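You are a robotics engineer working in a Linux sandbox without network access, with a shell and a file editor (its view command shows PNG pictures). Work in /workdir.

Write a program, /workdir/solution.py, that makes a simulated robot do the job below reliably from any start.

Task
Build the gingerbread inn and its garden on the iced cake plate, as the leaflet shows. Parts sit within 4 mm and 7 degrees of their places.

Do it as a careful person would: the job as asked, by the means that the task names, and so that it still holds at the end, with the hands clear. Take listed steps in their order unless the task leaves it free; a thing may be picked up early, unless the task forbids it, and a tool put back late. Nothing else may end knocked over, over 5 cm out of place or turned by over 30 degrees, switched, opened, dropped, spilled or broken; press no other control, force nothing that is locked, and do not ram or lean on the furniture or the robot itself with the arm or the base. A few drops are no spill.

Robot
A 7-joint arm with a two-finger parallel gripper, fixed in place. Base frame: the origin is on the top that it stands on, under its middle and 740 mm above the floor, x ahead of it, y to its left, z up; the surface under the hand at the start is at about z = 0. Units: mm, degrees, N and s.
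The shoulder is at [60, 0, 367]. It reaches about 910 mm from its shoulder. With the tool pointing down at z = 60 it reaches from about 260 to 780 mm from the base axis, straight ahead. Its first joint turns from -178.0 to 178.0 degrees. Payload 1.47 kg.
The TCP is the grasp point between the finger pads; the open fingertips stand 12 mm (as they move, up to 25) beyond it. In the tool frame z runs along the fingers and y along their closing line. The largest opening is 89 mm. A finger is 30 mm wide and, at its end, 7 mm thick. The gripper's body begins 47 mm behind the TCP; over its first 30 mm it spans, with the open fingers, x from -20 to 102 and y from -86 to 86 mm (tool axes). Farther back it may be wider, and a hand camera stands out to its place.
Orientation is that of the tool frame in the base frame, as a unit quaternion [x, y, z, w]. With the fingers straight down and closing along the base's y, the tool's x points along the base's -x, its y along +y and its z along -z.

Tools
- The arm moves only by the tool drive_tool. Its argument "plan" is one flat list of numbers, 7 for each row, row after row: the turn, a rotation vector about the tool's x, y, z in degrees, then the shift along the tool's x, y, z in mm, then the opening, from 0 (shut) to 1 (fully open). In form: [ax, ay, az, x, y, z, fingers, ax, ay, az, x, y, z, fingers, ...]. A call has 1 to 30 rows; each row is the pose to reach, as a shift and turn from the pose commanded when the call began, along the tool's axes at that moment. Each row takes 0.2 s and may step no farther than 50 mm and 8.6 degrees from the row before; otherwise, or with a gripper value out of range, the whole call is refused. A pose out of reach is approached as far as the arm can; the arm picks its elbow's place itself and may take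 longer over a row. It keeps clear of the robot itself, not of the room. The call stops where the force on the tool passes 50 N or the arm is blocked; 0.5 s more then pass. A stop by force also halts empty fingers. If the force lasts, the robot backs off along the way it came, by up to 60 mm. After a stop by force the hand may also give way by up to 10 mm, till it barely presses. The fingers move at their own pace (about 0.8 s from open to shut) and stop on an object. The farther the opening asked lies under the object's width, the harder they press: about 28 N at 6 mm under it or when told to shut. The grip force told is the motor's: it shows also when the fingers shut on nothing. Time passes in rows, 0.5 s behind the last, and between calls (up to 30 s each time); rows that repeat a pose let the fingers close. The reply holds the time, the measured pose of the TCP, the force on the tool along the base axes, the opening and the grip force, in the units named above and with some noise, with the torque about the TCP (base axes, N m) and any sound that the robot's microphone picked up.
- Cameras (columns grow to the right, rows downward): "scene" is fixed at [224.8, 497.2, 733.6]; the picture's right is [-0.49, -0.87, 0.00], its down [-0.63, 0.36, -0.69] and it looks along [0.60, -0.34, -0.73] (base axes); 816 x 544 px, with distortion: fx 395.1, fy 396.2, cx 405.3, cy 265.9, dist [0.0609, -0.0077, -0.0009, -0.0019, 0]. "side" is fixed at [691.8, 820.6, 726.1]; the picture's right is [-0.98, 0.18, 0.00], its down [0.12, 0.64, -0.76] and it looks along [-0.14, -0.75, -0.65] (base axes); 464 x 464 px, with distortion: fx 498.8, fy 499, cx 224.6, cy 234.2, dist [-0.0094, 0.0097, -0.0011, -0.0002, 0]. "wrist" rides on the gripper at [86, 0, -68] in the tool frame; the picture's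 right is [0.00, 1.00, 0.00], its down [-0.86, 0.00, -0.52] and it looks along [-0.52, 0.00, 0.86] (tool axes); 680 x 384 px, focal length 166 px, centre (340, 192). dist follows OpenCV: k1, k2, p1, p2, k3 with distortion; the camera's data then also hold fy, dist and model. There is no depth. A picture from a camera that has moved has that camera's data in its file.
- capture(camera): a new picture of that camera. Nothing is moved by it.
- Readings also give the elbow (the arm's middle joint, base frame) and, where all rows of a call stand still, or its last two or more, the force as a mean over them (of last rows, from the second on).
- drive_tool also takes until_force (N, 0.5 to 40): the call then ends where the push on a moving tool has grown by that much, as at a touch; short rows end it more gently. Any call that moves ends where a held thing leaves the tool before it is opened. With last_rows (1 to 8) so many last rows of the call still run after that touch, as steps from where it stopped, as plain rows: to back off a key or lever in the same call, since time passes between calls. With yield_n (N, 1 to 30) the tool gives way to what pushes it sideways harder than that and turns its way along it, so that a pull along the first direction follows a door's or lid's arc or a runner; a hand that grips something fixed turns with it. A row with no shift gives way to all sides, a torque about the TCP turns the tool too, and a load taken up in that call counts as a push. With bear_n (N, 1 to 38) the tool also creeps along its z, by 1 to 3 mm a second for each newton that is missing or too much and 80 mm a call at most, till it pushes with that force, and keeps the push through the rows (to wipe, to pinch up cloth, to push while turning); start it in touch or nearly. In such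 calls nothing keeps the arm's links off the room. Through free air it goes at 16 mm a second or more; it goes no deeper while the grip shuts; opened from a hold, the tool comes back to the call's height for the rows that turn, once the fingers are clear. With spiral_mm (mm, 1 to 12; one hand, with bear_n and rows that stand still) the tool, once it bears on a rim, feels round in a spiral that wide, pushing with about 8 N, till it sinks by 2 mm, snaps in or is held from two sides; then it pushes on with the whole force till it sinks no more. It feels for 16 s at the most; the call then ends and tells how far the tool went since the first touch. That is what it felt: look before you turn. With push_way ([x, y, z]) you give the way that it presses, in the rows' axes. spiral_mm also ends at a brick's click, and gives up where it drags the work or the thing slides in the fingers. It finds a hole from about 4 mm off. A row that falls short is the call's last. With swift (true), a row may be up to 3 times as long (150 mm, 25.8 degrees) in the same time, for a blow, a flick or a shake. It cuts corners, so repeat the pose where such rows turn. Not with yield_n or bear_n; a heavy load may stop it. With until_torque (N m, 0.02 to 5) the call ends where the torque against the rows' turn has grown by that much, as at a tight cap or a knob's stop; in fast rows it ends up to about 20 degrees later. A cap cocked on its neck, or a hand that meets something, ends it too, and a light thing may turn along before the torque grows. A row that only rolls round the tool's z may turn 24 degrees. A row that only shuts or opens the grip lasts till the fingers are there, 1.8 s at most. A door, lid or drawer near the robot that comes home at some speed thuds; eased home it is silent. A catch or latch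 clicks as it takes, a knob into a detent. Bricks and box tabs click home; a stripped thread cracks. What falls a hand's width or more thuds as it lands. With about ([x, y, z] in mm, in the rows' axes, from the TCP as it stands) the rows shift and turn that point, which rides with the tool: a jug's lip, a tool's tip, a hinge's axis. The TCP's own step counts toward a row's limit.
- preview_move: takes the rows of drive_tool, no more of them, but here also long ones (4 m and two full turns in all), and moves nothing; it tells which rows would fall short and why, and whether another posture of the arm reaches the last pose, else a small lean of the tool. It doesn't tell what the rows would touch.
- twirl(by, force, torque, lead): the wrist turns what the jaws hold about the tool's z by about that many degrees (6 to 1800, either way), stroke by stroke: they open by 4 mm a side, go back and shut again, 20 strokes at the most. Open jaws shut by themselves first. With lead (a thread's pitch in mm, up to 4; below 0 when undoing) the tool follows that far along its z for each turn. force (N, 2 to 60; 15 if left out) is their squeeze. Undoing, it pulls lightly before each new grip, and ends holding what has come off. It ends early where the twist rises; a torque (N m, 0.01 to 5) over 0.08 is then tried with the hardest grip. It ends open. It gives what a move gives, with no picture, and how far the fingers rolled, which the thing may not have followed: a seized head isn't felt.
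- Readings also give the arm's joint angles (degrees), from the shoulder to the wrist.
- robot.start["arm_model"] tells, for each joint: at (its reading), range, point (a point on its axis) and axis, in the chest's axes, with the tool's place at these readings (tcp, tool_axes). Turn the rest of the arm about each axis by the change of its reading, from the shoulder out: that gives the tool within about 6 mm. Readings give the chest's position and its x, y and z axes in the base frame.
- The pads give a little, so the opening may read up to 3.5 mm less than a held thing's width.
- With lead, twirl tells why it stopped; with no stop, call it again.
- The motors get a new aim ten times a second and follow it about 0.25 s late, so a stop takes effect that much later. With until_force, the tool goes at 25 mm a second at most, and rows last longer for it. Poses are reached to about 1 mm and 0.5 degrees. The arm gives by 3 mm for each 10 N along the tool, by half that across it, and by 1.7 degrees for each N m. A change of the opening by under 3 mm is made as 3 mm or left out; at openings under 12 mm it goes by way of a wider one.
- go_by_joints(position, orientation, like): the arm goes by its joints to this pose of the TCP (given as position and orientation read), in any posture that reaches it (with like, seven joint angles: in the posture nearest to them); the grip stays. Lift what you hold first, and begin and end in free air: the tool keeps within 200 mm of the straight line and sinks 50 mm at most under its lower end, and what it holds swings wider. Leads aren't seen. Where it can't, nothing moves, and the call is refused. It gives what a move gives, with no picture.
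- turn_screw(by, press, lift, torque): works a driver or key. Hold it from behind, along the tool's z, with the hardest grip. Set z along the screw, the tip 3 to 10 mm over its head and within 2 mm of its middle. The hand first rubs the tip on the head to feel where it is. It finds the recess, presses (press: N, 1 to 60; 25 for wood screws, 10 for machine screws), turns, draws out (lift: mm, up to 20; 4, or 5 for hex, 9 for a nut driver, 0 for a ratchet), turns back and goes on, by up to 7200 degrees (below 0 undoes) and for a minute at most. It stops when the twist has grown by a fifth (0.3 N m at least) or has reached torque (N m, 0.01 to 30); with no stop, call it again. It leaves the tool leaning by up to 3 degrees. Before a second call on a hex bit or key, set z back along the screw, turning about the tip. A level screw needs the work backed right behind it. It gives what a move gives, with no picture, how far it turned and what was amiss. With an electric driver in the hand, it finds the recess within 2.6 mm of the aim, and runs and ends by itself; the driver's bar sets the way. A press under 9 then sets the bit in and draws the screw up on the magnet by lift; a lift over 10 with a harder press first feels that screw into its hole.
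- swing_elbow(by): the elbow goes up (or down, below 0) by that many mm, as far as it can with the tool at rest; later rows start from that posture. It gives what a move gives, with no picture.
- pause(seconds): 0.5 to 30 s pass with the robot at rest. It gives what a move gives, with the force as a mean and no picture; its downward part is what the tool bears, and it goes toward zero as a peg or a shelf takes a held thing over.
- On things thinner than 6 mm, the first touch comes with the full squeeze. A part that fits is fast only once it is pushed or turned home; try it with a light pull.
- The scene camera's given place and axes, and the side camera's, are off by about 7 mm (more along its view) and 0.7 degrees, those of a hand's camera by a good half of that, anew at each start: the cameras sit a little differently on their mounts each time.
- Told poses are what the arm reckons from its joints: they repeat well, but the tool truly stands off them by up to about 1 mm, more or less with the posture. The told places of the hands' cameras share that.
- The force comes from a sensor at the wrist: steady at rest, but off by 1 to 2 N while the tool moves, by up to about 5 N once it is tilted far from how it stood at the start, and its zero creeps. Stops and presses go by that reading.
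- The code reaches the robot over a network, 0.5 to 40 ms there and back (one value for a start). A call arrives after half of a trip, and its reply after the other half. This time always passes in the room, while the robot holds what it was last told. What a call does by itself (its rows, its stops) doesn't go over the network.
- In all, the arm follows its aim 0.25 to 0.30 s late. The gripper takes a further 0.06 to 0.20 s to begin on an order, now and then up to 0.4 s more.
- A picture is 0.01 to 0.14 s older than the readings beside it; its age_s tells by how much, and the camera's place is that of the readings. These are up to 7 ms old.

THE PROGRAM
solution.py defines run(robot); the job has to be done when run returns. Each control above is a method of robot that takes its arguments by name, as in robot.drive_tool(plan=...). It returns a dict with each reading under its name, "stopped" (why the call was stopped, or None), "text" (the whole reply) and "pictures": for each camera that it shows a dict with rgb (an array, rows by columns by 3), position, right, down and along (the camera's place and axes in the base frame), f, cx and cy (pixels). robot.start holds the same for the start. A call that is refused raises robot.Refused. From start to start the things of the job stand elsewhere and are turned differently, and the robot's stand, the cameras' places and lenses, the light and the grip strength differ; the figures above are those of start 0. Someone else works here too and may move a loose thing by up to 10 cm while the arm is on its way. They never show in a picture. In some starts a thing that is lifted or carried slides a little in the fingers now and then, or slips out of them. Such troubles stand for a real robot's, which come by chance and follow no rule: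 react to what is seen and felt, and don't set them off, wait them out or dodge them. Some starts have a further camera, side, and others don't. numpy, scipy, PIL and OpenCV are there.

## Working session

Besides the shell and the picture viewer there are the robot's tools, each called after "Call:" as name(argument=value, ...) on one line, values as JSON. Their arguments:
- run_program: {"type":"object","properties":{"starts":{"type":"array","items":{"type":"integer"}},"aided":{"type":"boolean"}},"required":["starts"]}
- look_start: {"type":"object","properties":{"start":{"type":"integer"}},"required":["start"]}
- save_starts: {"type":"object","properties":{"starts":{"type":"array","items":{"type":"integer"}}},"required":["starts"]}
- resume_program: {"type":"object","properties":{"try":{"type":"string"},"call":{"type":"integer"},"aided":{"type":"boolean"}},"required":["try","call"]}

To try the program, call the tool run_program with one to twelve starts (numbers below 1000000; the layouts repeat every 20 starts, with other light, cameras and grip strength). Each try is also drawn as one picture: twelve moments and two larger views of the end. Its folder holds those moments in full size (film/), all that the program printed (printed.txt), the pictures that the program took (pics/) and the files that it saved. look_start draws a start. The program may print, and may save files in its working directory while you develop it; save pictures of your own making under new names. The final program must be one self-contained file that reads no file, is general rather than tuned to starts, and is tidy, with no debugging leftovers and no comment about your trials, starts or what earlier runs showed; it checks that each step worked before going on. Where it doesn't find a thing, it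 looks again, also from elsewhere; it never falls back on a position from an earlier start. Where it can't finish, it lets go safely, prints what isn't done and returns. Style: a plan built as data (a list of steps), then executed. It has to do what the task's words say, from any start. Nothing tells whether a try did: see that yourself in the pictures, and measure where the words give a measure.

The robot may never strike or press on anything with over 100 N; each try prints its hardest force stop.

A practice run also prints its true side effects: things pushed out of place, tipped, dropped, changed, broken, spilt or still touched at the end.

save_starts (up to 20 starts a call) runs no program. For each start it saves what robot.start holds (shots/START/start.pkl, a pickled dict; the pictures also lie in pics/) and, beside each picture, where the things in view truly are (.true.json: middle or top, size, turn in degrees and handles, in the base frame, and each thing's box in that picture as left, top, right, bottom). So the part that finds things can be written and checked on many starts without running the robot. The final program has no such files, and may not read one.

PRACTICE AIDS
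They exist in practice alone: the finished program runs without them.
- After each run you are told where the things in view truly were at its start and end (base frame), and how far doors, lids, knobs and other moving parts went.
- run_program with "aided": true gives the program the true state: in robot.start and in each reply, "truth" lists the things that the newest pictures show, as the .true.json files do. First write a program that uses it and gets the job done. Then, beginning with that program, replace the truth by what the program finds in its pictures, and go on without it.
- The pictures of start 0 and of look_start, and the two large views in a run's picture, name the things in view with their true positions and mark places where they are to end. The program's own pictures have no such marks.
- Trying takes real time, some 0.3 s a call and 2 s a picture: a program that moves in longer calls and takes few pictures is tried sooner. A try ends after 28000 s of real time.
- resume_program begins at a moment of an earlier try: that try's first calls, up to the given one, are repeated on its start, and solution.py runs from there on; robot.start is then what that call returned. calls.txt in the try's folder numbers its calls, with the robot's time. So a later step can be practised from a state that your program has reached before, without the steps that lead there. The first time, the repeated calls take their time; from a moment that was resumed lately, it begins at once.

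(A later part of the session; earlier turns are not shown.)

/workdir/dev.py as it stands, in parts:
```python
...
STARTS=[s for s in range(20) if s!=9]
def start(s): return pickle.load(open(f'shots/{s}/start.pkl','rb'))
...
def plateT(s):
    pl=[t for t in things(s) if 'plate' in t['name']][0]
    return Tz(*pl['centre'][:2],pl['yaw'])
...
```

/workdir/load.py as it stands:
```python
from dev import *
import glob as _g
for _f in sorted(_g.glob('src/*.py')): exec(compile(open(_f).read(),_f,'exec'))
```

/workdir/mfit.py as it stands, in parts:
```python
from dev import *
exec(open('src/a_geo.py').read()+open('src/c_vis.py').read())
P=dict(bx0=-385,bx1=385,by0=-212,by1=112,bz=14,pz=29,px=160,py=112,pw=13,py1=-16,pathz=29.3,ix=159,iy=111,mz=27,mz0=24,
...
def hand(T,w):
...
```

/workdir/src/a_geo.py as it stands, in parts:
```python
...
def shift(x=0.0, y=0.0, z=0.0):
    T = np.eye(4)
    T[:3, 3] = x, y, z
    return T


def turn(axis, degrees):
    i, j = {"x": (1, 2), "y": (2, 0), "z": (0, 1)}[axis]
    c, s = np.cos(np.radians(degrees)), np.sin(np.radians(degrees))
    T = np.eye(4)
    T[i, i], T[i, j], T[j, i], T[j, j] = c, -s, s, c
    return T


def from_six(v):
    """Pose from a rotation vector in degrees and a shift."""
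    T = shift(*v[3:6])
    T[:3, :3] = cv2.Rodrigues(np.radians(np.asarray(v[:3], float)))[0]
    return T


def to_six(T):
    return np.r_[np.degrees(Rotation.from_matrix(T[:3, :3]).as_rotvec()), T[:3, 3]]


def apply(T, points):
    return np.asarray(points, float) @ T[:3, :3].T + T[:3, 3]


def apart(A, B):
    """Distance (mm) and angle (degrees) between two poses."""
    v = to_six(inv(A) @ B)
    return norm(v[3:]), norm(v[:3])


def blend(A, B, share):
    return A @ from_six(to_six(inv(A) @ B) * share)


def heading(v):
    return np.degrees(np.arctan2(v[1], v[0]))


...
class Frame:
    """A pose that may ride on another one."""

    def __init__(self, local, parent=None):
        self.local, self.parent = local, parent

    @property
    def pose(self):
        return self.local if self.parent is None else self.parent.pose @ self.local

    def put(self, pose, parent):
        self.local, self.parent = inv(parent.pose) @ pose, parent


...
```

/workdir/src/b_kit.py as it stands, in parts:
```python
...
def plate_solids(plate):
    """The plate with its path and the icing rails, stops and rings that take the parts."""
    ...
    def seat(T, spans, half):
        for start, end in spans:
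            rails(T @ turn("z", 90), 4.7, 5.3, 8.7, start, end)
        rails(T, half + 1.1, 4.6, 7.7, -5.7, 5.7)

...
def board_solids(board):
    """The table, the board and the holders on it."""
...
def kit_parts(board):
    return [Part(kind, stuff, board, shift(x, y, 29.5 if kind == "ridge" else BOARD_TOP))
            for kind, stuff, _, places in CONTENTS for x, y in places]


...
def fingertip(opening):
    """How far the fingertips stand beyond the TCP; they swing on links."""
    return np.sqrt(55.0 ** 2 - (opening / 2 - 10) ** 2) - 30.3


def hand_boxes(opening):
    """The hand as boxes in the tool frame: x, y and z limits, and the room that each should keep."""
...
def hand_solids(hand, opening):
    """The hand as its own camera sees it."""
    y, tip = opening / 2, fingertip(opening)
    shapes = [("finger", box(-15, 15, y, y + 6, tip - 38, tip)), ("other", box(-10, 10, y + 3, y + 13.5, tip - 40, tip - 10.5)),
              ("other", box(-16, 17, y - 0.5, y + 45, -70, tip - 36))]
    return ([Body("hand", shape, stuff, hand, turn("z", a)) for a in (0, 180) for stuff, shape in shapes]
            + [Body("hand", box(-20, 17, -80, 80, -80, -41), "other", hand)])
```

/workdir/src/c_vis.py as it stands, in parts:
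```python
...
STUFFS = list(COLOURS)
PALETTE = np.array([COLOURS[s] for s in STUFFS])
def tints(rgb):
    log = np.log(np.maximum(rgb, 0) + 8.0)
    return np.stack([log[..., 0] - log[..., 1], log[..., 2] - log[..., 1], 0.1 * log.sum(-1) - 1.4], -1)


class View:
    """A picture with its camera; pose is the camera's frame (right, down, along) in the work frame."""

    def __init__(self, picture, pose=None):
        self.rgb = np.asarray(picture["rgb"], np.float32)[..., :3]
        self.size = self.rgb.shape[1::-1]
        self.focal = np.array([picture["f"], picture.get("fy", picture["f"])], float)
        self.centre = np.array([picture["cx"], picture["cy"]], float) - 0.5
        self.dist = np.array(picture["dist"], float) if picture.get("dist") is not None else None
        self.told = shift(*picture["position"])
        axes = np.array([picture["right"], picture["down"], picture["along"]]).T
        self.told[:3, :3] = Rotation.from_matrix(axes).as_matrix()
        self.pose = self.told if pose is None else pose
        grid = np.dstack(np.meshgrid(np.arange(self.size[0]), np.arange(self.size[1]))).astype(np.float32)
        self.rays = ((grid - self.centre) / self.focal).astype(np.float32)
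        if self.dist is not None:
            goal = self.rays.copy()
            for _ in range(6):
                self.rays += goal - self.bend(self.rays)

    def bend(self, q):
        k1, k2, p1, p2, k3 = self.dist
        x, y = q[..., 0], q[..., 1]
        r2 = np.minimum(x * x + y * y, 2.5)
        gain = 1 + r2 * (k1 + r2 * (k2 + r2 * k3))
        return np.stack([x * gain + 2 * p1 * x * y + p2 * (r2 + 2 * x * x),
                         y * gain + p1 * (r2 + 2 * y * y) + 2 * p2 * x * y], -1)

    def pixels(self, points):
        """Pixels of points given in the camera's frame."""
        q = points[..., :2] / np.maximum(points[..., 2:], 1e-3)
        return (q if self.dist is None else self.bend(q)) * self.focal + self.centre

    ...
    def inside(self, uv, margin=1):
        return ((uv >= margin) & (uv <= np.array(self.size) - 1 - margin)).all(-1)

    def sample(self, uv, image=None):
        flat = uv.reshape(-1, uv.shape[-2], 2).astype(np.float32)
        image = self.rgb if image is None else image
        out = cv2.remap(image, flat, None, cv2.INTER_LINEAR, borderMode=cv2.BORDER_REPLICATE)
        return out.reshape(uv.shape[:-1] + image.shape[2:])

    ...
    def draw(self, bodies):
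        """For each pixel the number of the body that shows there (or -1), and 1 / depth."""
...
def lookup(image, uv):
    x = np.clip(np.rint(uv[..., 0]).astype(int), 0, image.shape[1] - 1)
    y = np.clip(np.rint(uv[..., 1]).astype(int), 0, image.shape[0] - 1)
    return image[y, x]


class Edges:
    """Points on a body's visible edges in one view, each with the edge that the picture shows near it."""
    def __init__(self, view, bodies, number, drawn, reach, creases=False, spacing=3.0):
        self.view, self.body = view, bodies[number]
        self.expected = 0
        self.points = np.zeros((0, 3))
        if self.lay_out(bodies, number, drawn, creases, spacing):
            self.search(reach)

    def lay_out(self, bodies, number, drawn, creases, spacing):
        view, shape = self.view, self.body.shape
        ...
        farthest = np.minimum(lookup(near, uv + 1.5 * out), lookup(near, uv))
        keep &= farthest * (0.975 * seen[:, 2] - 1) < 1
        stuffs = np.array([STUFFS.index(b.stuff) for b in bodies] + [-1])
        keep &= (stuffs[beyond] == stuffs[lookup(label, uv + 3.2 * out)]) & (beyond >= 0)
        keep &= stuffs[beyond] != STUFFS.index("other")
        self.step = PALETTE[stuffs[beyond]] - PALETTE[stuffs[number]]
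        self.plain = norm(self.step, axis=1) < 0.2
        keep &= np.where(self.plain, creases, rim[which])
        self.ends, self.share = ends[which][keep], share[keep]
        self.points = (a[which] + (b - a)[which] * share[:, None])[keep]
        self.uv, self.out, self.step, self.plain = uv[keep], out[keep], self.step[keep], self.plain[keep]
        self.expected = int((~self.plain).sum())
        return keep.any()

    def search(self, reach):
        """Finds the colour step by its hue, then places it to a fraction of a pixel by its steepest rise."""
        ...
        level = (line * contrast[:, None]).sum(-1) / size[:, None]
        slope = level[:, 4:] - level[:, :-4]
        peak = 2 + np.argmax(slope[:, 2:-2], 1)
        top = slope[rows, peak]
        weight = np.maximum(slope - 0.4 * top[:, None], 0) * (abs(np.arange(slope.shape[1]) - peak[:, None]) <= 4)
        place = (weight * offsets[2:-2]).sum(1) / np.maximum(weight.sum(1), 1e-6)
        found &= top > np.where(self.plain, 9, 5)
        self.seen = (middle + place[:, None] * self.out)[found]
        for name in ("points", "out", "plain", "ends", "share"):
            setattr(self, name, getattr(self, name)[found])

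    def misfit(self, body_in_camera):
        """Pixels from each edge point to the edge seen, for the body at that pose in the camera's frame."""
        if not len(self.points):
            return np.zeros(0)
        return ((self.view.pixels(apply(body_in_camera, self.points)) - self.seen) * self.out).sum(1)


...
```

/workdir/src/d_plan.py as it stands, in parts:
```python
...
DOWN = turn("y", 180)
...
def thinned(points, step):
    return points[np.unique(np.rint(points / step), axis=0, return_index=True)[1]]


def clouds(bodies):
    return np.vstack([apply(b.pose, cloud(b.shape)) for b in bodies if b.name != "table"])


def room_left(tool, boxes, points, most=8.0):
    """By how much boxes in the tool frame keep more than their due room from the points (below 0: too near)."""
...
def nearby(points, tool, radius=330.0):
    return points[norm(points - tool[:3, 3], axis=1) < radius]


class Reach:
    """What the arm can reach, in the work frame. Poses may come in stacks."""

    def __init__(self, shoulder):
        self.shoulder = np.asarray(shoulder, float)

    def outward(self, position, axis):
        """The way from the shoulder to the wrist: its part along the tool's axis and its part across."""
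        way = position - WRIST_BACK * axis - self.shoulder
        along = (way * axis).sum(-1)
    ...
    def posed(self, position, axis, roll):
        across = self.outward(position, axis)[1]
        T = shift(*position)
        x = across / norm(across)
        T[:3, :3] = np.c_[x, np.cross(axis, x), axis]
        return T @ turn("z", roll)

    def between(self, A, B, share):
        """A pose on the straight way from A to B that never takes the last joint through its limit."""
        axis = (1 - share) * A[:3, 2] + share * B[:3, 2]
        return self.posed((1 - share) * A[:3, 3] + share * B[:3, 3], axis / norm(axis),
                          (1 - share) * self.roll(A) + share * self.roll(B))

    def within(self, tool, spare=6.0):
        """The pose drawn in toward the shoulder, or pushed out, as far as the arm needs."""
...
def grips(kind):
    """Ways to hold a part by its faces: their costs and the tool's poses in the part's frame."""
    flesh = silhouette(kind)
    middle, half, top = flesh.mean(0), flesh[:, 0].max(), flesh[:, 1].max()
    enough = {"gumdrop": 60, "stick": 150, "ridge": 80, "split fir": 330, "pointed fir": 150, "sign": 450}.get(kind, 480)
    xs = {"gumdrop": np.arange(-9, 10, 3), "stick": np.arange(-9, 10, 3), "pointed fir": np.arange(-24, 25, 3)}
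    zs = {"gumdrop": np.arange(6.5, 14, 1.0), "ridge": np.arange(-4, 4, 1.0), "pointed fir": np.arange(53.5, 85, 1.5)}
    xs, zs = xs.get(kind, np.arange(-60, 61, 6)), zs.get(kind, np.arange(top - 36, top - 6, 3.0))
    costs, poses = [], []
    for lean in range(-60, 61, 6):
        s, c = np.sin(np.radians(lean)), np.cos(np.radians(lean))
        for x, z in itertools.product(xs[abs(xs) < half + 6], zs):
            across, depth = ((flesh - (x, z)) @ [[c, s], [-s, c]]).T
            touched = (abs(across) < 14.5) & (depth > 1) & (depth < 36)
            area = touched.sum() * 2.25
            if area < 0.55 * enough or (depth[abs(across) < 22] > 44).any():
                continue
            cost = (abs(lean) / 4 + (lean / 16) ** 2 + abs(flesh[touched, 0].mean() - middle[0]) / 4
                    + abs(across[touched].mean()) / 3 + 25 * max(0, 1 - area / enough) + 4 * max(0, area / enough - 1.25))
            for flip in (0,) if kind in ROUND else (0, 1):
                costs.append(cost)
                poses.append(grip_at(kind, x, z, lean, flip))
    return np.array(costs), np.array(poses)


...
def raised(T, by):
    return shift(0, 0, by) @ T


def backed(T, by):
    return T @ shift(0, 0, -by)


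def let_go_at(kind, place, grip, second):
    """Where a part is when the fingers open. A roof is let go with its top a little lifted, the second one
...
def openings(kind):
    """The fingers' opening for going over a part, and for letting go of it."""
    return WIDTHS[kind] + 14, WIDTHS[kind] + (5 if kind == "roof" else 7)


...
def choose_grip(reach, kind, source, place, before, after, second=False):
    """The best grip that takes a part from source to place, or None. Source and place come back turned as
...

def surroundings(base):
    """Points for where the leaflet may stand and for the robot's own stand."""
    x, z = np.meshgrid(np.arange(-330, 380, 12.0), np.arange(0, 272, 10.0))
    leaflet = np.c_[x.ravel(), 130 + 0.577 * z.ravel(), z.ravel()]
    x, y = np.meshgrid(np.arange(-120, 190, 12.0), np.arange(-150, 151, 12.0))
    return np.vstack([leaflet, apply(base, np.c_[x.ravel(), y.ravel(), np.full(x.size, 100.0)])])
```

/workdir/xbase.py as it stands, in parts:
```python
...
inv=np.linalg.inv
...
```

```bash
cd /workdir && python3 - <<'E'
s=open('src/c_vis.py').read()
s=s.replace('''    """A picture with its camera; pose is the camera's frame (right, down, along) in the work frame."""

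    def __init__(self, picture, pose=None):
''','''    """A picture with its camera. A hand camera sits on a mount, which rides on the tool as it then stood."""

    def __init__(self, picture, mount=None, opening=OPEN):
''')
s=s.replace('''        self.told = shift(*picture["position"])
        axes = np.array([picture["right"], picture["down"], picture["along"]]).T
        self.told[:3, :3] = Rotation.from_matrix(axes).as_matrix()
        self.pose = self.told if pose is None else pose
''','''        told = shift(*picture["position"])
        told[:3, :3] = Rotation.from_matrix(np.array([picture[k] for k in ("right", "down", "along")]).T).as_matrix()
        self.carrier = Frame(told @ inv(MOUNT) if mount else told)
        self.mount = mount or Frame(np.eye(4))
        self.hand = hand_solids(self.carrier, opening) if mount else []
''')
s=s.replace('''    def bend(self, q):''','''    @property
    def pose(self):
        """The camera's frame: right, down and along."""
        return self.carrier.pose @ self.mount.pose

    def bend(self, q):''')
i=s.index('    def misfit(self, body_in_camera)')
s=s[:i].rstrip()+'''


class Marks:
    """The edge points of several bodies in one view, taken together in the frame that they ride on."""

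    def __init__(self, view, frame, edges):
        self.view, self.frame = view, frame
        self.points = np.vstack([apply(inv(frame.pose) @ e.body.pose, e.points) for e in edges])
        self.seen, self.out, self.plain = (np.concatenate([getattr(e, k) for e in edges]) for k in ("seen", "out", "plain"))
        self.expected = sum(e.expected for e in edges)

    def misfit(self):
        """Pixels from each edge point to the edge seen."""
        uv = self.view.pixels(apply(inv(self.view.pose) @ self.frame.pose, self.points))
        return ((uv - self.seen) * self.out).sum(1)

    def hits(self):
        return int((abs(self.misfit()[~self.plain]) < 1.2).sum())


def solve(misfit, spread, start, tolerance, rounds=3):
    """Robust least squares. misfit(x) is in pixels; spread is how far each x is expected to lie from 0."""
    x = np.array(start, float)
    for _ in range(rounds):
        r = misfit(x)
        J = np.array([(misfit(x + 1e-3 * e) - r) / 1e-3 for e in np.eye(len(x))]).T
        dx = np.zeros(len(x))
        for _ in range(8):
            w = 1 / (1 + ((r + J @ dx) / tolerance) ** 2) ** 2 / (1.5 * tolerance) ** 2
            H = J.T @ (J * w[:, None]) + np.diag(spread ** -2)
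            dx = -np.linalg.solve(H, J.T @ (w * r) + x / spread ** 2)
        x += dx
        if abs(dx).max() < 0.05:
            break
    return x


def adjust(views, bodies, loose, reaches):
    """Moves the loose frames, each within its six spreads, till the bodies on them cover their edges in the
    views. reaches are the search widths of the rounds, in pixels. Gives each frame's edge points found
    and expected."""
    frames, spread = list(loose), np.concatenate(list(loose.values())).astype(float)
    starts = [f.local for f in frames]

    def settle(x):
        for n, frame in enumerate(frames):
            frame.local = starts[n] @ from_six(x[6 * n:6 * n + 6])

    def misfit(x):
        settle(x)
        return np.concatenate([m.misfit() for m in marks] + [np.zeros(1)])

    x = np.zeros(len(spread))
    for reach in reaches:
        marks = []
        for view in views:
            shown = bodies + view.hand
            drawn = view.draw(shown)
            found = collections.defaultdict(list)
            for number in np.unique(drawn[0][drawn[0] >= 0]):
                body = shown[number]
                frame = body if isinstance(body, Part) else body.parent
                if frame in loose and body.name not in ("table", "hand") and body.stuff != "other":
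                    found[frame].append(Edges(view, shown, number, drawn, reach, creases=reach <= 2))
            marks += [Marks(view, frame, edges) for frame, edges in found.items()]
        x = solve(misfit, spread, x, max(0.7, reach / 3))
        settle(x)
    return {f: (sum(m.hits() for m in marks if m.frame is f), sum(m.expected for m in marks if m.frame is f))
            for f in frames}


def likeness(tint, stuff, width=0.16):
    return np.exp(-0.5 * (norm(tint - PALETTE[STUFFS.index(stuff)], axis=-1) / width) ** 2)


def map_of(views, grid, mark):
    """Lays the views over a grid of points; mark turns tints into values. Gives their mean and where it holds."""
    total, count = 0.0, 0.0
    for view in views:
        points = apply(inv(view.pose), grid)
        uv = view.pixels(points)
        seen = view.inside(uv) & (points[..., 2] > 0.3 * norm(points, axis=-1))
        if view.hand:
            seen &= lookup(view.draw(view.hand)[0], uv) < 0
        total = total + mark(tints(view.sample(uv, cv2.GaussianBlur(view.rgb, (0, 0), 1.0)))) * seen
        count = count + seen
    return (total / np.maximum(count, 1)).astype(np.float32), count > 0


def best_match(values, corner, step, pattern, radius, yaws):
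    """Slides and turns pattern(x, y) over a map. Gives the best score (1 at most) and the pose in the plane."""
    half = int(radius / step) + 1
    x, y = np.meshgrid(*[np.arange(-half, half + 1) * step] * 2)
    padded = cv2.copyMakeBorder(values, half, half, half, half, cv2.BORDER_CONSTANT)
    best = (-np.inf, None)
    for yaw in yaws:
        c, s = np.cos(np.radians(yaw)), np.sin(np.radians(yaw))
        template = pattern(c * x + s * y, c * y - s * x).astype(np.float32)
        _, score, _, (i, j) = cv2.minMaxLoc(cv2.matchTemplate(padded, template, cv2.TM_CCORR))
        if score / abs(template).sum() > best[0]:
            best = (score / abs(template).sum(), shift(corner[0] + i * step, corner[1] + j * step) @ turn("z", yaw))
    return best


def find_board(views):
    """The teal board with the white plate in it, anywhere on the table: a score and its pose."""
    step = 6.0
    x, y = np.meshgrid(np.arange(-500, 1100, step), np.arange(-1000, 1000, step))

    def teal(tint):
        return 2.0 * ((tint[..., 0] < -0.12) & (abs(tint[..., 1]) < 0.4)) - 1

    def pattern(x, y):
        def on(x1, y0, y1):
            return (abs(x) < x1) & (y > y0) & (y < y1)
        return np.select([on(160, -112, 112), on(390, -210, 119.5), on(430, -250, 160)], [-1, 1, -1], 0)

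    values = map_of(views, np.dstack([x, y, np.full(x.shape, BOARD_TOP + 4)]), teal)[0]
    yaw = heading(best_match(values, (x.min(), y.min()), step, pattern, 500, range(0, 360, 6))[1][:, 0])
    return best_match(values, (x.min(), y.min()), step, pattern, 500, yaw + np.arange(-5, 5.1, 1))
'''
s=s.replace('''        self.points = np.zeros((0, 3))
        if self.lay_out(bodies, number, drawn, creases, spacing):
            self.search(reach)''','''        if self.lay_out(bodies, number, drawn, creases, spacing):
            self.search(reach)
        else:
            self.points, self.seen, self.out, self.plain = np.zeros((0, 3)), np.zeros((0, 2)), np.zeros((0, 2)), np.zeros(0, bool)''')
s=s.replace('''        self.ends, self.share = ends[which][keep], share[keep]
''','').replace('("points", "out", "plain", "ends", "share")','("points", "out", "plain")')
open('src/c_vis.py','w').write(s)
E
cat > t4.py <<'E'
from load import *
import time
for s in STARTS:
    st=start(s);M=Frame(MOUNT);t=time.time()
    V={k:View(p,M if k=='wrist' else None) for k,p in st['pictures'].items()}
    out=[]
    for use in (['scene','wrist'],['scene'],['wrist'],['side']):
        sc,T=find_board([V[k] for k in use]);e=to_six(inv(plateT(s))@T);out.append(f'{sc:.2f} {e[3]:.0f},{e[4]:.0f},{e[2]:.1f}')
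    print(s,' | '.join(out),f'{time.time()-t:.1f}')
E
export OMP_NUM_THREADS=1 OPENBLAS_NUM_THREADS=1; python3 t4.py
```

```text
0 0.57 -10,-3,-1.0 | 0.68 -14,-7,-1.0 | 0.50 -1,6,-1.0 | 0.55 -1,6,-1.0 0.7
1 0.56 -4,-1,-1.0 | 0.67 -10,0,-1.0 | 0.37 -3,5,-1.0 | 0.64 14,-2,0.0 0.7
2 0.53 -6,8,-1.0 | 0.62 -6,8,-1.0 | 0.38 6,2,-1.0 | 0.56 6,-4,0.0 0.7
3 0.65 -3,-4,0.0 | 0.65 -3,-4,0.0 | 0.52 -3,2,0.0 | 0.58 3,-4,0.0 0.7
4 0.60 0,5,1.0 | 0.61 7,-0,0.0 | 0.56 -0,11,1.0 | 0.59 0,5,0.0 0.7
5 0.55 1,-2,0.0 | 0.65 -4,-6,0.0 | 0.38 -3,2,0.0 | 0.69 -12,3,0.0 0.7
6 0.48 -4,0,1.0 | 0.55 1,-3,1.0 | 0.36 -8,4,1.0 | 0.69 4,10,0.0 0.7
7 0.49 -5,-10,0.0 | 0.64 -5,-10,0.0 | 0.25 311,-307,-73.0 | 0.63 13,-2,0.0 0.7
8 0.62 1,2,-2.0 | 0.64 1,8,-2.0 | 0.49 7,-4,0.0 | 0.64 -5,-4,0.0 0.7
10 0.54 1,-7,0.0 | 0.54 -7,-7,0.0 | 0.46 1,-7,2.0 | 0.48 -7,2,0.0 0.6
11 0.53 -12,2,0.0 | 0.70 -12,2,0.0 | 0.24 300,-351,97.0 | 0.54 18,0,0.0 0.7
12 0.51 6,-2,0.0 | 0.44 6,-2,0.0 | 0.54 -3,-1,1.0 | 0.56 -3,-1,0.0 0.9
13 0.63 0,-8,0.0 | 0.72 0,-8,0.0 | 0.44 1,4,0.0 | 0.62 1,-2,1.0 0.9
14 0.64 7,-5,-1.0 | 0.65 7,-11,-1.0 | 0.53 7,-5,2.0 | 0.69 1,-5,-0.0 0.7
15 0.57 5,-3,-2.0 | 0.64 5,-3,-2.0 | 0.42 -1,-9,-2.0 | 0.63 11,3,-1.0 0.7
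16 0.56 3,14,0.0 | 0.67 3,14,0.0 | 0.43 -19,12,0.0 | 0.54 4,-16,0.0 0.7
17 0.59 2,0,-0.0 | 0.59 -10,-1,-0.0 | 0.50 2,-6,3.0 | 0.53 8,-6,-0.0 0.7
18 0.62 6,2,-1.0 | 0.65 6,-4,-1.0 | 0.52 0,2,-1.0 | 0.65 6,-4,-1.0 0.7
19 0.49 5,2,0.0 | 0.59 5,2,0.0 | 0.35 0,6,0.0 | 0.64 1,-2,0.0 0.7
```

```bash
cd /workdir && cat > src/e_arm.py <<'E'


# ---------------------------------------------------------------- the arm


class Arm:
    """Moves and readings. Rows are reckoned from the measured pose, which takes out the arm's sag."""

    def __init__(self, robot):
        self.robot, self.hand, self.mount = robot, Frame(np.eye(4)), Frame(MOUNT)
        self.opening = OPEN
        self.read(robot.start)

    def read(self, reply):
        self.hand.local = shift(*reply["position"])
        self.hand.local[:3, :3] = Rotation.from_quat(reply["orientation"]).as_matrix()
        self.width, self.force = reply["grip_width"], np.array(reply["contact_force"], float)
        self.stopped = reply["stopped"] or ("out of reach" if "out of reach" in reply["text"] else None)

    @property
    def tool(self):
        return self.hand.local

    def drive(self, poses, **guard):
        """One row for each pose. True if the arm got through them."""
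        for first in range(0, len(poses), 30):
            back = inv(self.tool)
            rows = [np.r_[to_six(back @ T), self.opening / OPEN] for T in poses[first:first + 30]]
            self.read(self.robot.drive_tool(plan=np.ravel(rows).tolist(), **guard))
            if self.stopped:
                return False
        return True

    def follow(self, legs, pace=36.0, rest=2, **guard):
        """Goes through each leg's poses at up to pace mm a row, gently at the legs' ends."""
        rows, last = [], self.tool
        for leg in legs:
            poses = [last] + list(leg)
            lengths = np.r_[0, np.cumsum([max(mm / pace, degrees / 7.0, 1e-6) for mm, degrees in map(apart, poses, poses[1:])])]
            steps = np.ones(max(1, int(np.ceil(lengths[-1] + (pace > 10)))))
            steps[[0, -1]] = 0.5 if pace > 10 else 1
            for at in np.cumsum(steps) / steps.sum() * lengths[-1]:
                n = min(np.searchsorted(lengths, at) - 1, len(poses) - 2)
                rows.append(blend(poses[n], poses[n + 1], (at - lengths[n]) / (lengths[n + 1] - lengths[n])))
            last = poses[-1]
        return self.drive(rows + [last] * rest, **guard)

    def move(self, goal, **how):
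        return self.follow([[goal]], **how)

    def settle(self, goal):
        """Takes out what is left between the tool and its goal."""
        for _ in range(3):
            mm, degrees = apart(self.tool, goal)
            if mm < 0.35 and degrees < 0.25:
                break
            if not self.move(goal, rest=1):
                return False
        return True

    def feel(self, goal, force, pace=2.0):
        """Creeps to the goal and stops at a touch. True if it got there."""
        return self.move(goal, pace=pace, rest=1, until_force=force)

    def fingers(self, opening):
        self.opening = opening
        return self.drive([self.tool] * 3)

    def look(self, camera="wrist"):
        picture = self.robot.capture(camera=camera)["pictures"][camera]
        if camera != "wrist":
            return View(picture)
        view = View(picture, self.mount, self.width)
        self.hand.local = view.carrier.local
        return view
E
cat > src/f_job.py <<'E'


# ---------------------------------------------------------------- the job

# How far a frame may be off in a fit: turns about x, y, z in degrees, then shifts along them in mm.
ROUGH = (0.05, 0.05, 3.0, 25.0, 25.0, 0.7)
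LEVEL = (0.12, 0.12, 0.6, 2.0, 2.0, 0.7)
ARM_ERROR = (0.06, 0.06, 0.06, 0.5, 0.5, 0.5)
MOUNT_ERROR = (0.5, 0.5, 0.5, 2.5, 2.5, 4.0)
STANDING = (0.5, 0.2, 2.0, 3.0, 2.0, 0.3)
HELD = (0.3, 1.5, 0.3, 2.0, 0.3, 2.0)
PLACED = (2.0, 2.0, 2.0, 2.0, 2.0, 2.0)

# How high over its place a part is looked at for the last time, and where it first meets its seat.
ENTRY = {"wall": 9, "gable": 62, "roof": 14, "ridge": 6, "split fir": 9, "pointed fir": 77, "gumdrop": 6,
         "sign": 9, "fence": 9, "stick": 14}

Step = collections.namedtuple("Step", "number kind stuff place")


class Trouble(Exception):
    """A move or a check that went wrong."""


class Builder:
    def __init__(self, robot):
        self.arm = Arm(robot)
        self.reach = Reach((60.0, 0.0, 367.0))
        self.board, self.plate = Frame(np.eye(4)), Frame(np.eye(4))
        self.fixtures = board_solids(self.board) + plate_solids(self.plate)
        self.parts = kit_parts(self.board)
        self.held = None

    # -- what is where

    def bodies(self):
        return self.fixtures + self.parts

    def obstacles(self, but=None):
        return np.vstack([clouds([b for b in self.bodies() if b is not but]), surroundings(self.board.pose)])

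    def survey(self):
        """Finds board and plate, and how the hand camera truly sits, from a ring of views over the plate."""
        arm = self.arm
        pictures = arm.robot.start["pictures"]
        score, pose = find_board([View(p, arm.mount if name == "wrist" else None) for name, p in pictures.items()])
        self.board.local = self.plate.local = pose
        views = []
        for height, roll, lean in ((260, 0, 0), (150, -120, 0), (150, -60, 20), (130, 0, 0), (150, 60, 20), (150, 120, 0)):
            axis = apply(pose, (0, np.tan(np.radians(lean)), -1)) - pose[:3, 3]
            self.travel(self.reach.within(self.reach.posed(apply(pose, (0, -30, height)), axis / norm(axis), roll), 20))
            views.append(arm.look())
            if len(views) == 1:
                adjust(views, self.bodies(), {self.board: ROUGH, self.plate: ROUGH}, (16, 10, 5))
                pose = self.plate.pose
        loose = {self.board: ROUGH, self.plate: ROUGH, arm.mount: MOUNT_ERROR}
        adjust(views, self.bodies(), {**loose, **{v.carrier: ARM_ERROR for v in views}}, (8, 4, 2, 2))

    # -- moving

    def travel(self, goal):
        """Takes the hand and what it holds to the goal, over whatever stands between."""
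        arm, reach = self.arm, self.reach
        boxes = hand_boxes(max(arm.opening, arm.width))
        if self.held:
            corners = apply(self.held.local, self.held.shape.points)
            boxes = np.vstack([boxes, np.r_[np.c_[corners.min(0), corners.max(0)].ravel(), 0]])
        boxes[:, 6] += 12
        points = thinned(self.obstacles(self.held), 7.0)
        start = arm.tool
        count = 2 + int(max(apart(start, goal)[0] / 20, abs(reach.roll(start) - reach.roll(goal)) / 7, apart(start, goal)[1] / 7))
        for height in np.arange(min(start[2, 3], goal[2, 3]), 480, 20):
            ends = [raised(T, max(0, height - T[2, 3])) for T in (start, goal)]
            way = [reach.within(reach.between(*ends, share)) for share in np.linspace(0, 1, count)]
            if all(room_left(T, boxes, nearby(points, T), 1.0) >= 0 for T in way):
                break
        legs = [way[:1]] * (apart(start, way[0])[0] > 1) + [way[1:]] + [[goal]] * (apart(goal, way[-1])[0] > 1)
        self.expect(arm.follow(legs, rest=3), "the way was blocked")

    def expect(self, worked, otherwise):
        if not worked:
            raise Trouble(otherwise + (f" ({self.arm.stopped})" if self.arm.stopped else ""))

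    # -- one step

    def choose(self, step, steps):
        """The part for this step and its grip; of two like parts, the one that leaves the other a good grip."""
        def best(part, place, second):
            points = self.obstacles(part)
            return choose_grip(self.reach, part.kind, part.pose, self.plate.pose @ place, points, points, second)

        like = [p for p in self.parts if (p.kind, p.stuff) == (step.kind, step.stuff)]
        free = [p for p in like if p.parent is self.board]
        later = [s for s in steps if s is not step and (s.kind, s.stuff) == (step.kind, step.stuff)]
        options = []
        for part in free:
            grip = best(part, step.place, len(free) < len(like))
            rest = [best(p, s.place, True) for p, s in zip([p for p in free if p is not part], later)]
            if grip:
                options.append((grip.cost + sum(g.cost if g else 100 for g in rest), part, grip))
        self.expect(options, "no grip reaches both the part and its place")
        return min(options, key=lambda o: o[0])[1:]

    def pick(self, part, grip):
        arm = self.arm
        spin = inv(part.pose) @ grip.source
        top = apply(part.pose, part.shape.points)[:, 2].max()
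        wide = openings(part.kind)[0]
        tips = apply(grip.source @ grip.tool, [(x, 0, fingertip(wide)) for x in (-15, 15)])[:, 2].min()
        arm.opening = 50.0
        self.travel(self.reach.within(raised(grip.source @ grip.tool, top - tips + 25), 3))
        found, expected = adjust([arm.look()], self.bodies(), {self.board: LEVEL, part: STANDING}, (6, 3, 2))[part]
        self.expect(found > 0.4 * expected, "the part isn't where it was")
        goal = part.pose @ spin @ grip.tool
        arm.opening = wide
        self.expect(arm.move(raised(goal, top - tips + 6)) and arm.settle(raised(goal, top - tips + 6)), "the way was blocked")
        self.expect(arm.feel(goal, 5, pace=4) and arm.settle(goal), "the fingers met something")
        arm.fingers(part.width - 2.5 if part.kind == "gumdrop" else 0.0)
        self.expect(-4 < arm.width - part.width < 1.5, "the fingers didn't close on the part")
        local = inv(arm.tool) @ part.pose @ spin
        part.local, part.parent, self.held = centred(local), arm.hand, part
        self.expect(arm.move(raised(arm.tool, 30), pace=8), "the part didn't come up")
        self.check_hold(arm.look(), self.board)

    def check_hold(self, view, ground):
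        part = self.held
        self.expect(-4 < self.arm.width - part.width < 1.5, "the part has left the fingers")
        return adjust([view], self.bodies(), {ground: LEVEL, part: HELD}, (6, 3, 2, 2))

    def put(self, part, step, grip):
        arm = self.arm
        spin = inv(self.plate.pose @ step.place) @ grip.place
        second = any(p.kind == part.kind and p.parent is self.plate for p in self.parts)

        def goal():
            return let_go_at(part.kind, self.plate.pose @ step.place @ spin, inv(part.local), second) @ inv(part.local)

        entry = ENTRY[part.kind]
        self.travel(raised(goal(), entry + 20))
        self.check_hold(arm.look(), self.plate)
        self.expect(arm.move(raised(goal(), entry + 4), rest=3), "the way was blocked")
        self.check_hold(arm.look(), self.plate)
        if part.kind == "roof":
            self.expect(arm.settle(backed(raised(goal(), entry), 3)), "the way was blocked")
            arm.feel(backed(goal(), 3), 4)
            arm.feel(goal(), 4, pace=1)
        else:
            self.expect(arm.settle(raised(goal(), entry + 3)), "the way was blocked")
            if entry > 40:
                arm.feel(raised(goal(), entry / 2 + 5), 5, pace=4)
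            arm.feel(raised(goal(), 0.3), 5)
        self.expect(apart(arm.tool, goal())[0] < 2.5, "the part didn't go home")
        arm.fingers(openings(part.kind)[1])
        part.local, part.parent, self.held = step.place @ spin, self.plate, None
        away = backed(arm.tool, 45) if part.kind == "roof" else raised(arm.tool, 50)
        self.expect(arm.move(away, pace=10, rest=3), "the fingers caught on something")
        adjust([arm.look()], self.bodies(), {self.plate: LEVEL, part: PLACED}, (5, 3, 2))
        mm, degrees = apart(part.local, step.place @ spin)
        self.expect(mm < 3.5 and degrees < 6, "the part doesn't sit in its place")


def centred(local):
    """A part's pose in the tool frame once the pads have drawn it into their middle plane."""
    y = np.array([0.0, np.sign(local[1, 1]), 0.0])
    z = local[:3, 2] * (1, 0, 1) / norm(local[:3, 2] * (1, 0, 1))
    T = shift(local[0, 3], 0, local[2, 3])
    T[:3, :3] = np.c_[np.cross(y, z), y, z]
    return T


def run(robot):
    plan = [Step(number, kind, stuff, place) for number, kind, stuff, places in LEAFLET for place in places]
    builder = Builder(robot)
    builder.survey()
    for n, step in enumerate(plan):
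        part, grip = builder.choose(step, plan[n:])
        builder.pick(part, grip)
        builder.put(part, step, grip)
E
python3 - <<'E'
s=open('/workdir/src/d_plan.py').read()
i=s.index('def surroundings')
s=s[:i]+'''def surroundings(board):
    """Points for where the leaflet may stand behind the board, and for the robot's own stand."""
    x, z = np.meshgrid(np.arange(-330, 380, 12.0), np.arange(0, 272, 10.0))
    leaflet = apply(board, np.c_[x.ravel(), 130 + 0.577 * z.ravel(), z.ravel()])
    x, y = np.meshgrid(np.arange(-120, 190, 12.0), np.arange(-150, 151, 12.0))
    return np.vstack([leaflet, np.c_[x.ravel(), y.ravel(), np.full(x.size, 100.0)]])
'''
s=s.replace("What the arm can reach, in the work frame.","What the arm can reach.")
open('/workdir/src/d_plan.py','w').write(s)
E
cat > dbg.py <<'E'


# ==== development hooks (not part of the final program)
import pickle, time, traceback
np.set_printoptions(precision=1, suppress=True, linewidth=200)
_LOG = open("log.txt", "w", buffering=1)
_S = dict(b=None, pics=0, t=0, call=0, truth=None, n=0)
def log(*a): print(f"[{_S['call']:3d} {_S['t']:6.1f}]", *a, file=_LOG)
def _frames(b): return dict(board=b.board, plate=b.plate, mount=b.arm.mount, hand=b.arm.hand, **{f"{p.name}#{i}": p for i, p in enumerate(b.parts)})
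def _name(f):
    return next((k for k, v in _frames(_S['b']).items() if v is f), None)
def _state(b): return {k: (f.local.copy(), _name(f.parent) if f.parent is not None else None) for k, f in _frames(b).items()}
_vinit = View.__init__
def _vi(self, picture, mount=None, opening=OPEN):
    _vinit(self, picture, mount, opening); self.call, self.opening = _S['call'], opening
    self.cam = 'wrist' if mount else ('scene' if self.size[0] > 600 else 'side')
View.__init__ = _vi
_adj = adjust
_ADJ = []
def adjust(views, bodies, loose, reaches, *a, **k):
    b = _S['b']; before = _state(b); st = {f: f.local for f in loose}; t = time.process_time()
    vs = [(v.call, v.cam, v.opening, v.carrier.local.copy()) for v in views]
    r = _adj(views, bodies, loose, reaches, *a, **k)
    _ADJ.append(dict(views=vs, before=before, after=_state(b), loose={_name(f): s for f, s in loose.items() if _name(f)}, reaches=reaches, carriers=[v.carrier.local.copy() for v in views]))
    pickle.dump(_ADJ, open("adj.pkl", "wb"))
    log(f"  fit{len(_ADJ)-1}", " | ".join(f"{_name(f) or 'view'} {to_six(inv(st[f]) @ f.local)} {r[f] if r[f][1] else ''}" for f in loose), f"{time.process_time()-t:.1f}s")
    return r
class _Robot:
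    def __init__(self, robot): self._r = robot; self.start = robot.start; self.Refused = robot.Refused
    def __getattr__(self, name):
        f = getattr(self._r, name)
        def call(**k):
            r = f(**k); _S['call'] += 1; _S['t'] = r.get('t', _S['t'])
            if 'truth' in r: _S['truth'] = r['truth']
            if name != 'capture':
                b = _S['b']; P = inv(b.plate.pose)
                log(f"    {name[:5]} n{len(k.get('plan', []))//7} {dict((a, v) for a, v in k.items() if a != 'plan') or ''} at {apply(P, r['position'])} F {P[:3,:3] @ r['contact_force']} w {r['grip_width']} g {r['gripper_force']} J7 {r['joint angles'][6]}", r['stopped'] or '',
                    ' // '.join(l for l in r['text'].split('\n') if l.split(':')[0] not in ('t', 'position', 'orientation', 'contact_force', 'moment', 'grip_width', 'gripper_force', 'joint angles', 'elbow', "joints allow a turn about the tool's z of", 'chest position', 'chest axes')))
            return r
        return call
def _trace(name):
    f = getattr(Builder, name)
    def g(self, *a, **k):
        d = [(_name(x) if isinstance(x, Frame) else f"{x.kind}@{x.place[:2,3]}" if isinstance(x, Step) else f"c{x.cost:.0f} tool{to_six(x.tool @ DOWN)}" if isinstance(x, Grip) else '') for x in a]
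        log(name, *d)
        try: return f(self, *a, **k)
        except Trouble as e:
            log("!! TROUBLE in", name, e); raise
    setattr(Builder, name, g)
for _n in ("survey", "pick", "put", "search", "recover", "set_down", "regrip", "stand_up", "inspect"):
    if hasattr(Builder, _n): _trace(_n)
_binit = Builder.__init__
def _bi(self, robot): _S['b'] = self; _binit(self, robot)
Builder.__init__ = _bi
_run = run
def run(robot):
    try: _run(_Robot(robot))
    except Exception:
        log(traceback.format_exc()); print(traceback.format_exc()[-600:])
    b = _S['b']; log("END plate", to_six(b.plate.pose)); pickle.dump(_state(b), open("end.pkl", "wb"))
E
cat > mk.sh <<'E'
#!/bin/bash
cd /workdir
if [ "$1" = final ]; then cat src/*.py > solution.py; else cat src/*.py dbg.py > solution.py; fi
python3 -m py_compile solution.py && wc -l solution.py
E
chmod +x mk.sh; ./mk.sh; grep -c NONE plan_all.txt; grep -E "==|NONE|c[2-9][0-9] " plan_all.txt | cut -c1-220
```

```text
1173 solution.py
0
== start 0 [322.44 383.25 367.  ]
wall        c25 x-24 z41 l-36 sp18/162 r63/-72 ; c19 x24 z41 l18 sp18/273 r48/-60 (12.1s) || c25 x-24 z41 l-36 sp18/268 r63/-77 ; c19 x24 z41 l18 sp18/224 r48/-51 (11.9s)
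== start 1 [-415.84  233.75  367.  ]
ridge       c22 x0 z-4 l36 sp29/297 r-47/85 (1.5s)
== start 2 [-344.71  306.06  367.  ]
```

Call:
run_program(starts=[3], aided=true)

```text
start 3: the program ran to its end; ended at 0 s after 0 calls; force stops 0; side effects: none; picture: runs/004_start3/film.png
truly, at the start (base frame, mm): iced cake plate middle [325.0, -348.0, 29.0], turned 0.0 degrees; gingerbread side wall middle [45.0, -460.0, 44.0], turned 0.0 degrees; gingerbread gable middle [46.0, -252.0, 77.0], turned 0.0 degrees; gingerbread roof middle [45.0, -356.0, 62.0], turned 0.0 degrees; split fir biscuit middle [551.0, -308.0, 52.0], turned 0.0 degrees; pointed fir biscuit middle [551.0, -256.0, 60.0], turned 0.0 degrees; gingerbread fence middle [560.0, -360.0, 32.0], turned 0.0 degrees; gingerbread side wall middle [44.0, -512.0, 44.0], turned 0.0 degrees; gingerbread gable middle [46.0, -304.0, 77.0], turned 0.0 degrees; gingerbread roof middle [45.0, -408.0, 62.0], turned 0.0 degrees; split fir biscuit middle [651.0, -309.0, 52.0], turned 0.0 degrees; pointed fir biscuit middle [651.0, -257.0, 60.0], turned 0.0 degrees; gingerbread fence middle [560.0, -412.0, 32.0], turned 0.0 degrees; gingerbread sign middle [660.0, -375.0, 45.0], turned 0.0 degrees; short peppermint stick middle [409.0, -518.0, 44.0], turned 0.0 degrees; short peppermint stick middle [464.0, -519.0, 44.0], turned 0.0 degrees
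truly, at the end (base frame, mm): iced cake plate middle [325.0, -348.0, 29.0], turned 0.0 degrees; gingerbread side wall middle [45.0, -460.0, 44.0], turned 0.0 degrees; gingerbread gable middle [46.0, -252.0, 77.0], turned 0.0 degrees; gingerbread roof middle [45.0, -356.0, 62.0], turned 0.0 degrees; split fir biscuit middle [551.0, -308.0, 52.0], turned 0.0 degrees; pointed fir biscuit middle [551.0, -256.0, 60.0], turned 0.0 degrees; gingerbread fence middle [560.0, -360.0, 32.0], turned 0.0 degrees; gingerbread side wall middle [44.0, -512.0, 44.0], turned 0.0 degrees; gingerbread gable middle [46.0, -304.0, 77.0], turned 0.0 degrees; gingerbread roof middle [45.0, -408.0, 62.0], turned 0.0 degrees; split fir biscuit middle [651.0, -309.0, 52.0], turned 0.0 degrees; pointed fir biscuit middle [651.0, -257.0, 60.0], turned 0.0 degrees; gingerbread fence middle [560.0, -412.0, 32.0], turned 0.0 degrees; gingerbread sign middle [660.0, -375.0, 45.0], turned 0.0 degrees; short peppermint stick middle [409.0, -518.0, 44.0], turned 0.0 degrees; short peppermint stick middle [464.0, -519.0, 44.0], turned 0.0 degrees
ry: return f(self, *a, **k)
                ~^^^^^^^^^^^^^^^
  File "solution.py", line 986, in survey
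    self.travel(self.reach.within(self.reach.posed(apply(pose, (0, -30, height)), axis / norm(axis), roll), 20))
    ~~~~~~~~~~~^^^^^^^^^^^^^^^^^^^^^^^^^^^^^^^^^^^^^^^^^^^^^^^^^^^^^^^^^^^^^^^^^^^^^^^^^^^^^^^^^^^^^^^^^^^^^^^^^
  File "solution.py", line 1012, in travel
    legs = [way[:1]] * (apart(start, way[0])[0] > 1) + [way[1:]] + [[goal]] * (apart(goal, way[-1])[0] > 1)
           ~~~~~~~~~~^~~~~~~~~~~~~~~~~~~~~~~~~~~~~~~
TypeError: can't multiply sequence by non-int of type 'numpy.bool'
```

```bash
cd /workdir && python3 - <<'E'
s=open('src/f_job.py').read()
s=s.replace('''        legs = [way[:1]] * (apart(start, way[0])[0] > 1) + [way[1:]] + [[goal]] * (apart(goal, way[-1])[0] > 1)
        self.expect(arm.follow(legs, rest=3), "the way was blocked")''','''        self.expect(arm.follow([way[:1], way[1:], [goal]], rest=2), "the way was blocked")''')
open('src/f_job.py','w').write(s)
E
./mk.sh
```

```text
1172 solution.py
```

Call:
run_program(starts=[3], aided=true)

```text
start 3: the program ran to its end; ended at 63 s after 33 calls; force stops 0; side effects: ginger wall1 is still touched; picture: runs/005_start3/film.png
truly, at the start (base frame, mm): iced cake plate middle [325.0, -348.0, 29.0], turned 0.0 degrees; gingerbread side wall middle [45.0, -460.0, 44.0], turned 0.0 degrees; gingerbread gable middle [46.0, -252.0, 77.0], turned 0.0 degrees; gingerbread roof middle [45.0, -356.0, 62.0], turned 0.0 degrees; split fir biscuit middle [551.0, -308.0, 52.0], turned 0.0 degrees; pointed fir biscuit middle [551.0, -256.0, 60.0], turned 0.0 degrees; gingerbread fence middle [560.0, -360.0, 32.0], turned 0.0 degrees; gingerbread side wall middle [44.0, -512.0, 44.0], turned 0.0 degrees; gingerbread gable middle [46.0, -304.0, 77.0], turned 0.0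 degrees; gingerbread roof middle [45.0, -408.0, 62.0], turned 0.0 degrees; split fir biscuit middle [651.0, -309.0, 52.0], turned 0.0 degrees; pointed fir biscuit middle [651.0, -257.0, 60.0], turned 0.0 degrees; gingerbread fence middle [560.0, -412.0, 32.0], turned 0.0 degrees; gingerbread sign middle [660.0, -375.0, 45.0], turned 0.0 degrees; short peppermint stick middle [409.0, -518.0, 44.0], turned 0.0 degrees; short peppermint stick middle [464.0, -519.0, 44.0], turned 0.0 degrees
truly, at the end (base frame, mm): iced cake plate middle [325.0, -348.0, 29.0], turned 0.0 degrees; gingerbread side wall middle [45.0, -460.0, 44.0], turned 0.0 degrees; gingerbread gable middle [46.0, -252.0, 77.0], turned 0.0 degrees; gingerbread roof middle [45.0, -356.0, 62.0], turned 0.0 degrees; split fir biscuit middle [551.0, -308.0, 52.0], turned 0.0 degrees; pointed fir biscuit middle [551.0, -256.0, 60.0], turned 0.0 degrees; gingerbread fence middle [560.0, -360.0, 32.0], turned 0.0 degrees; gingerbread side wall middle [381.0, -314.0, 65.0], turned 90.0 degrees; gingerbread gable middle [46.0, -304.0, 77.0], turned 0.0 degrees; gingerbread roof middle [45.0, -408.0, 62.0], turned 0.0 degrees; split fir biscuit middle [651.0, -309.0, 52.0], turned 0.0 degrees; pointed fir biscuit middle [651.0, -257.0, 60.0], turned 0.0 degrees; gingerbread fence middle [560.0, -412.0, 32.0], turned 0.0 degrees; gingerbread sign middle [660.0, -375.0, 45.0], turned 0.0 degrees; short peppermint stick middle [409.0, -518.0, 44.0], turned 0.0 degrees; short peppermint stick middle [464.0, -519.0, 44.0], turned 0.0 degrees
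line 1158, in g
    try: return f(self, *a, **k)
                ~^^^^^^^^^^^^^^^
  File "solution.py", line 1086, in put
    self.expect(apart(arm.tool, goal())[0] < 2.5, "the part didn't go home")
    ~~~~~~~~~~~^^^^^^^^^^^^^^^^^^^^^^^^^^^^^^^^^^^^^^^^^^^^^^^^^^^^^^^^^^^^^
  File "solution.py", line 1016, in expect
    raise Trouble(otherwise + (f" ({self.arm.stopped})" if self.arm.stopped else ""))
<run_path>.Trouble: the part didn't go home (stopped in row 8: the force on the tool changed by as much as was asked; the commanded pose now lies on the row's line, as far along as the tool got)
```

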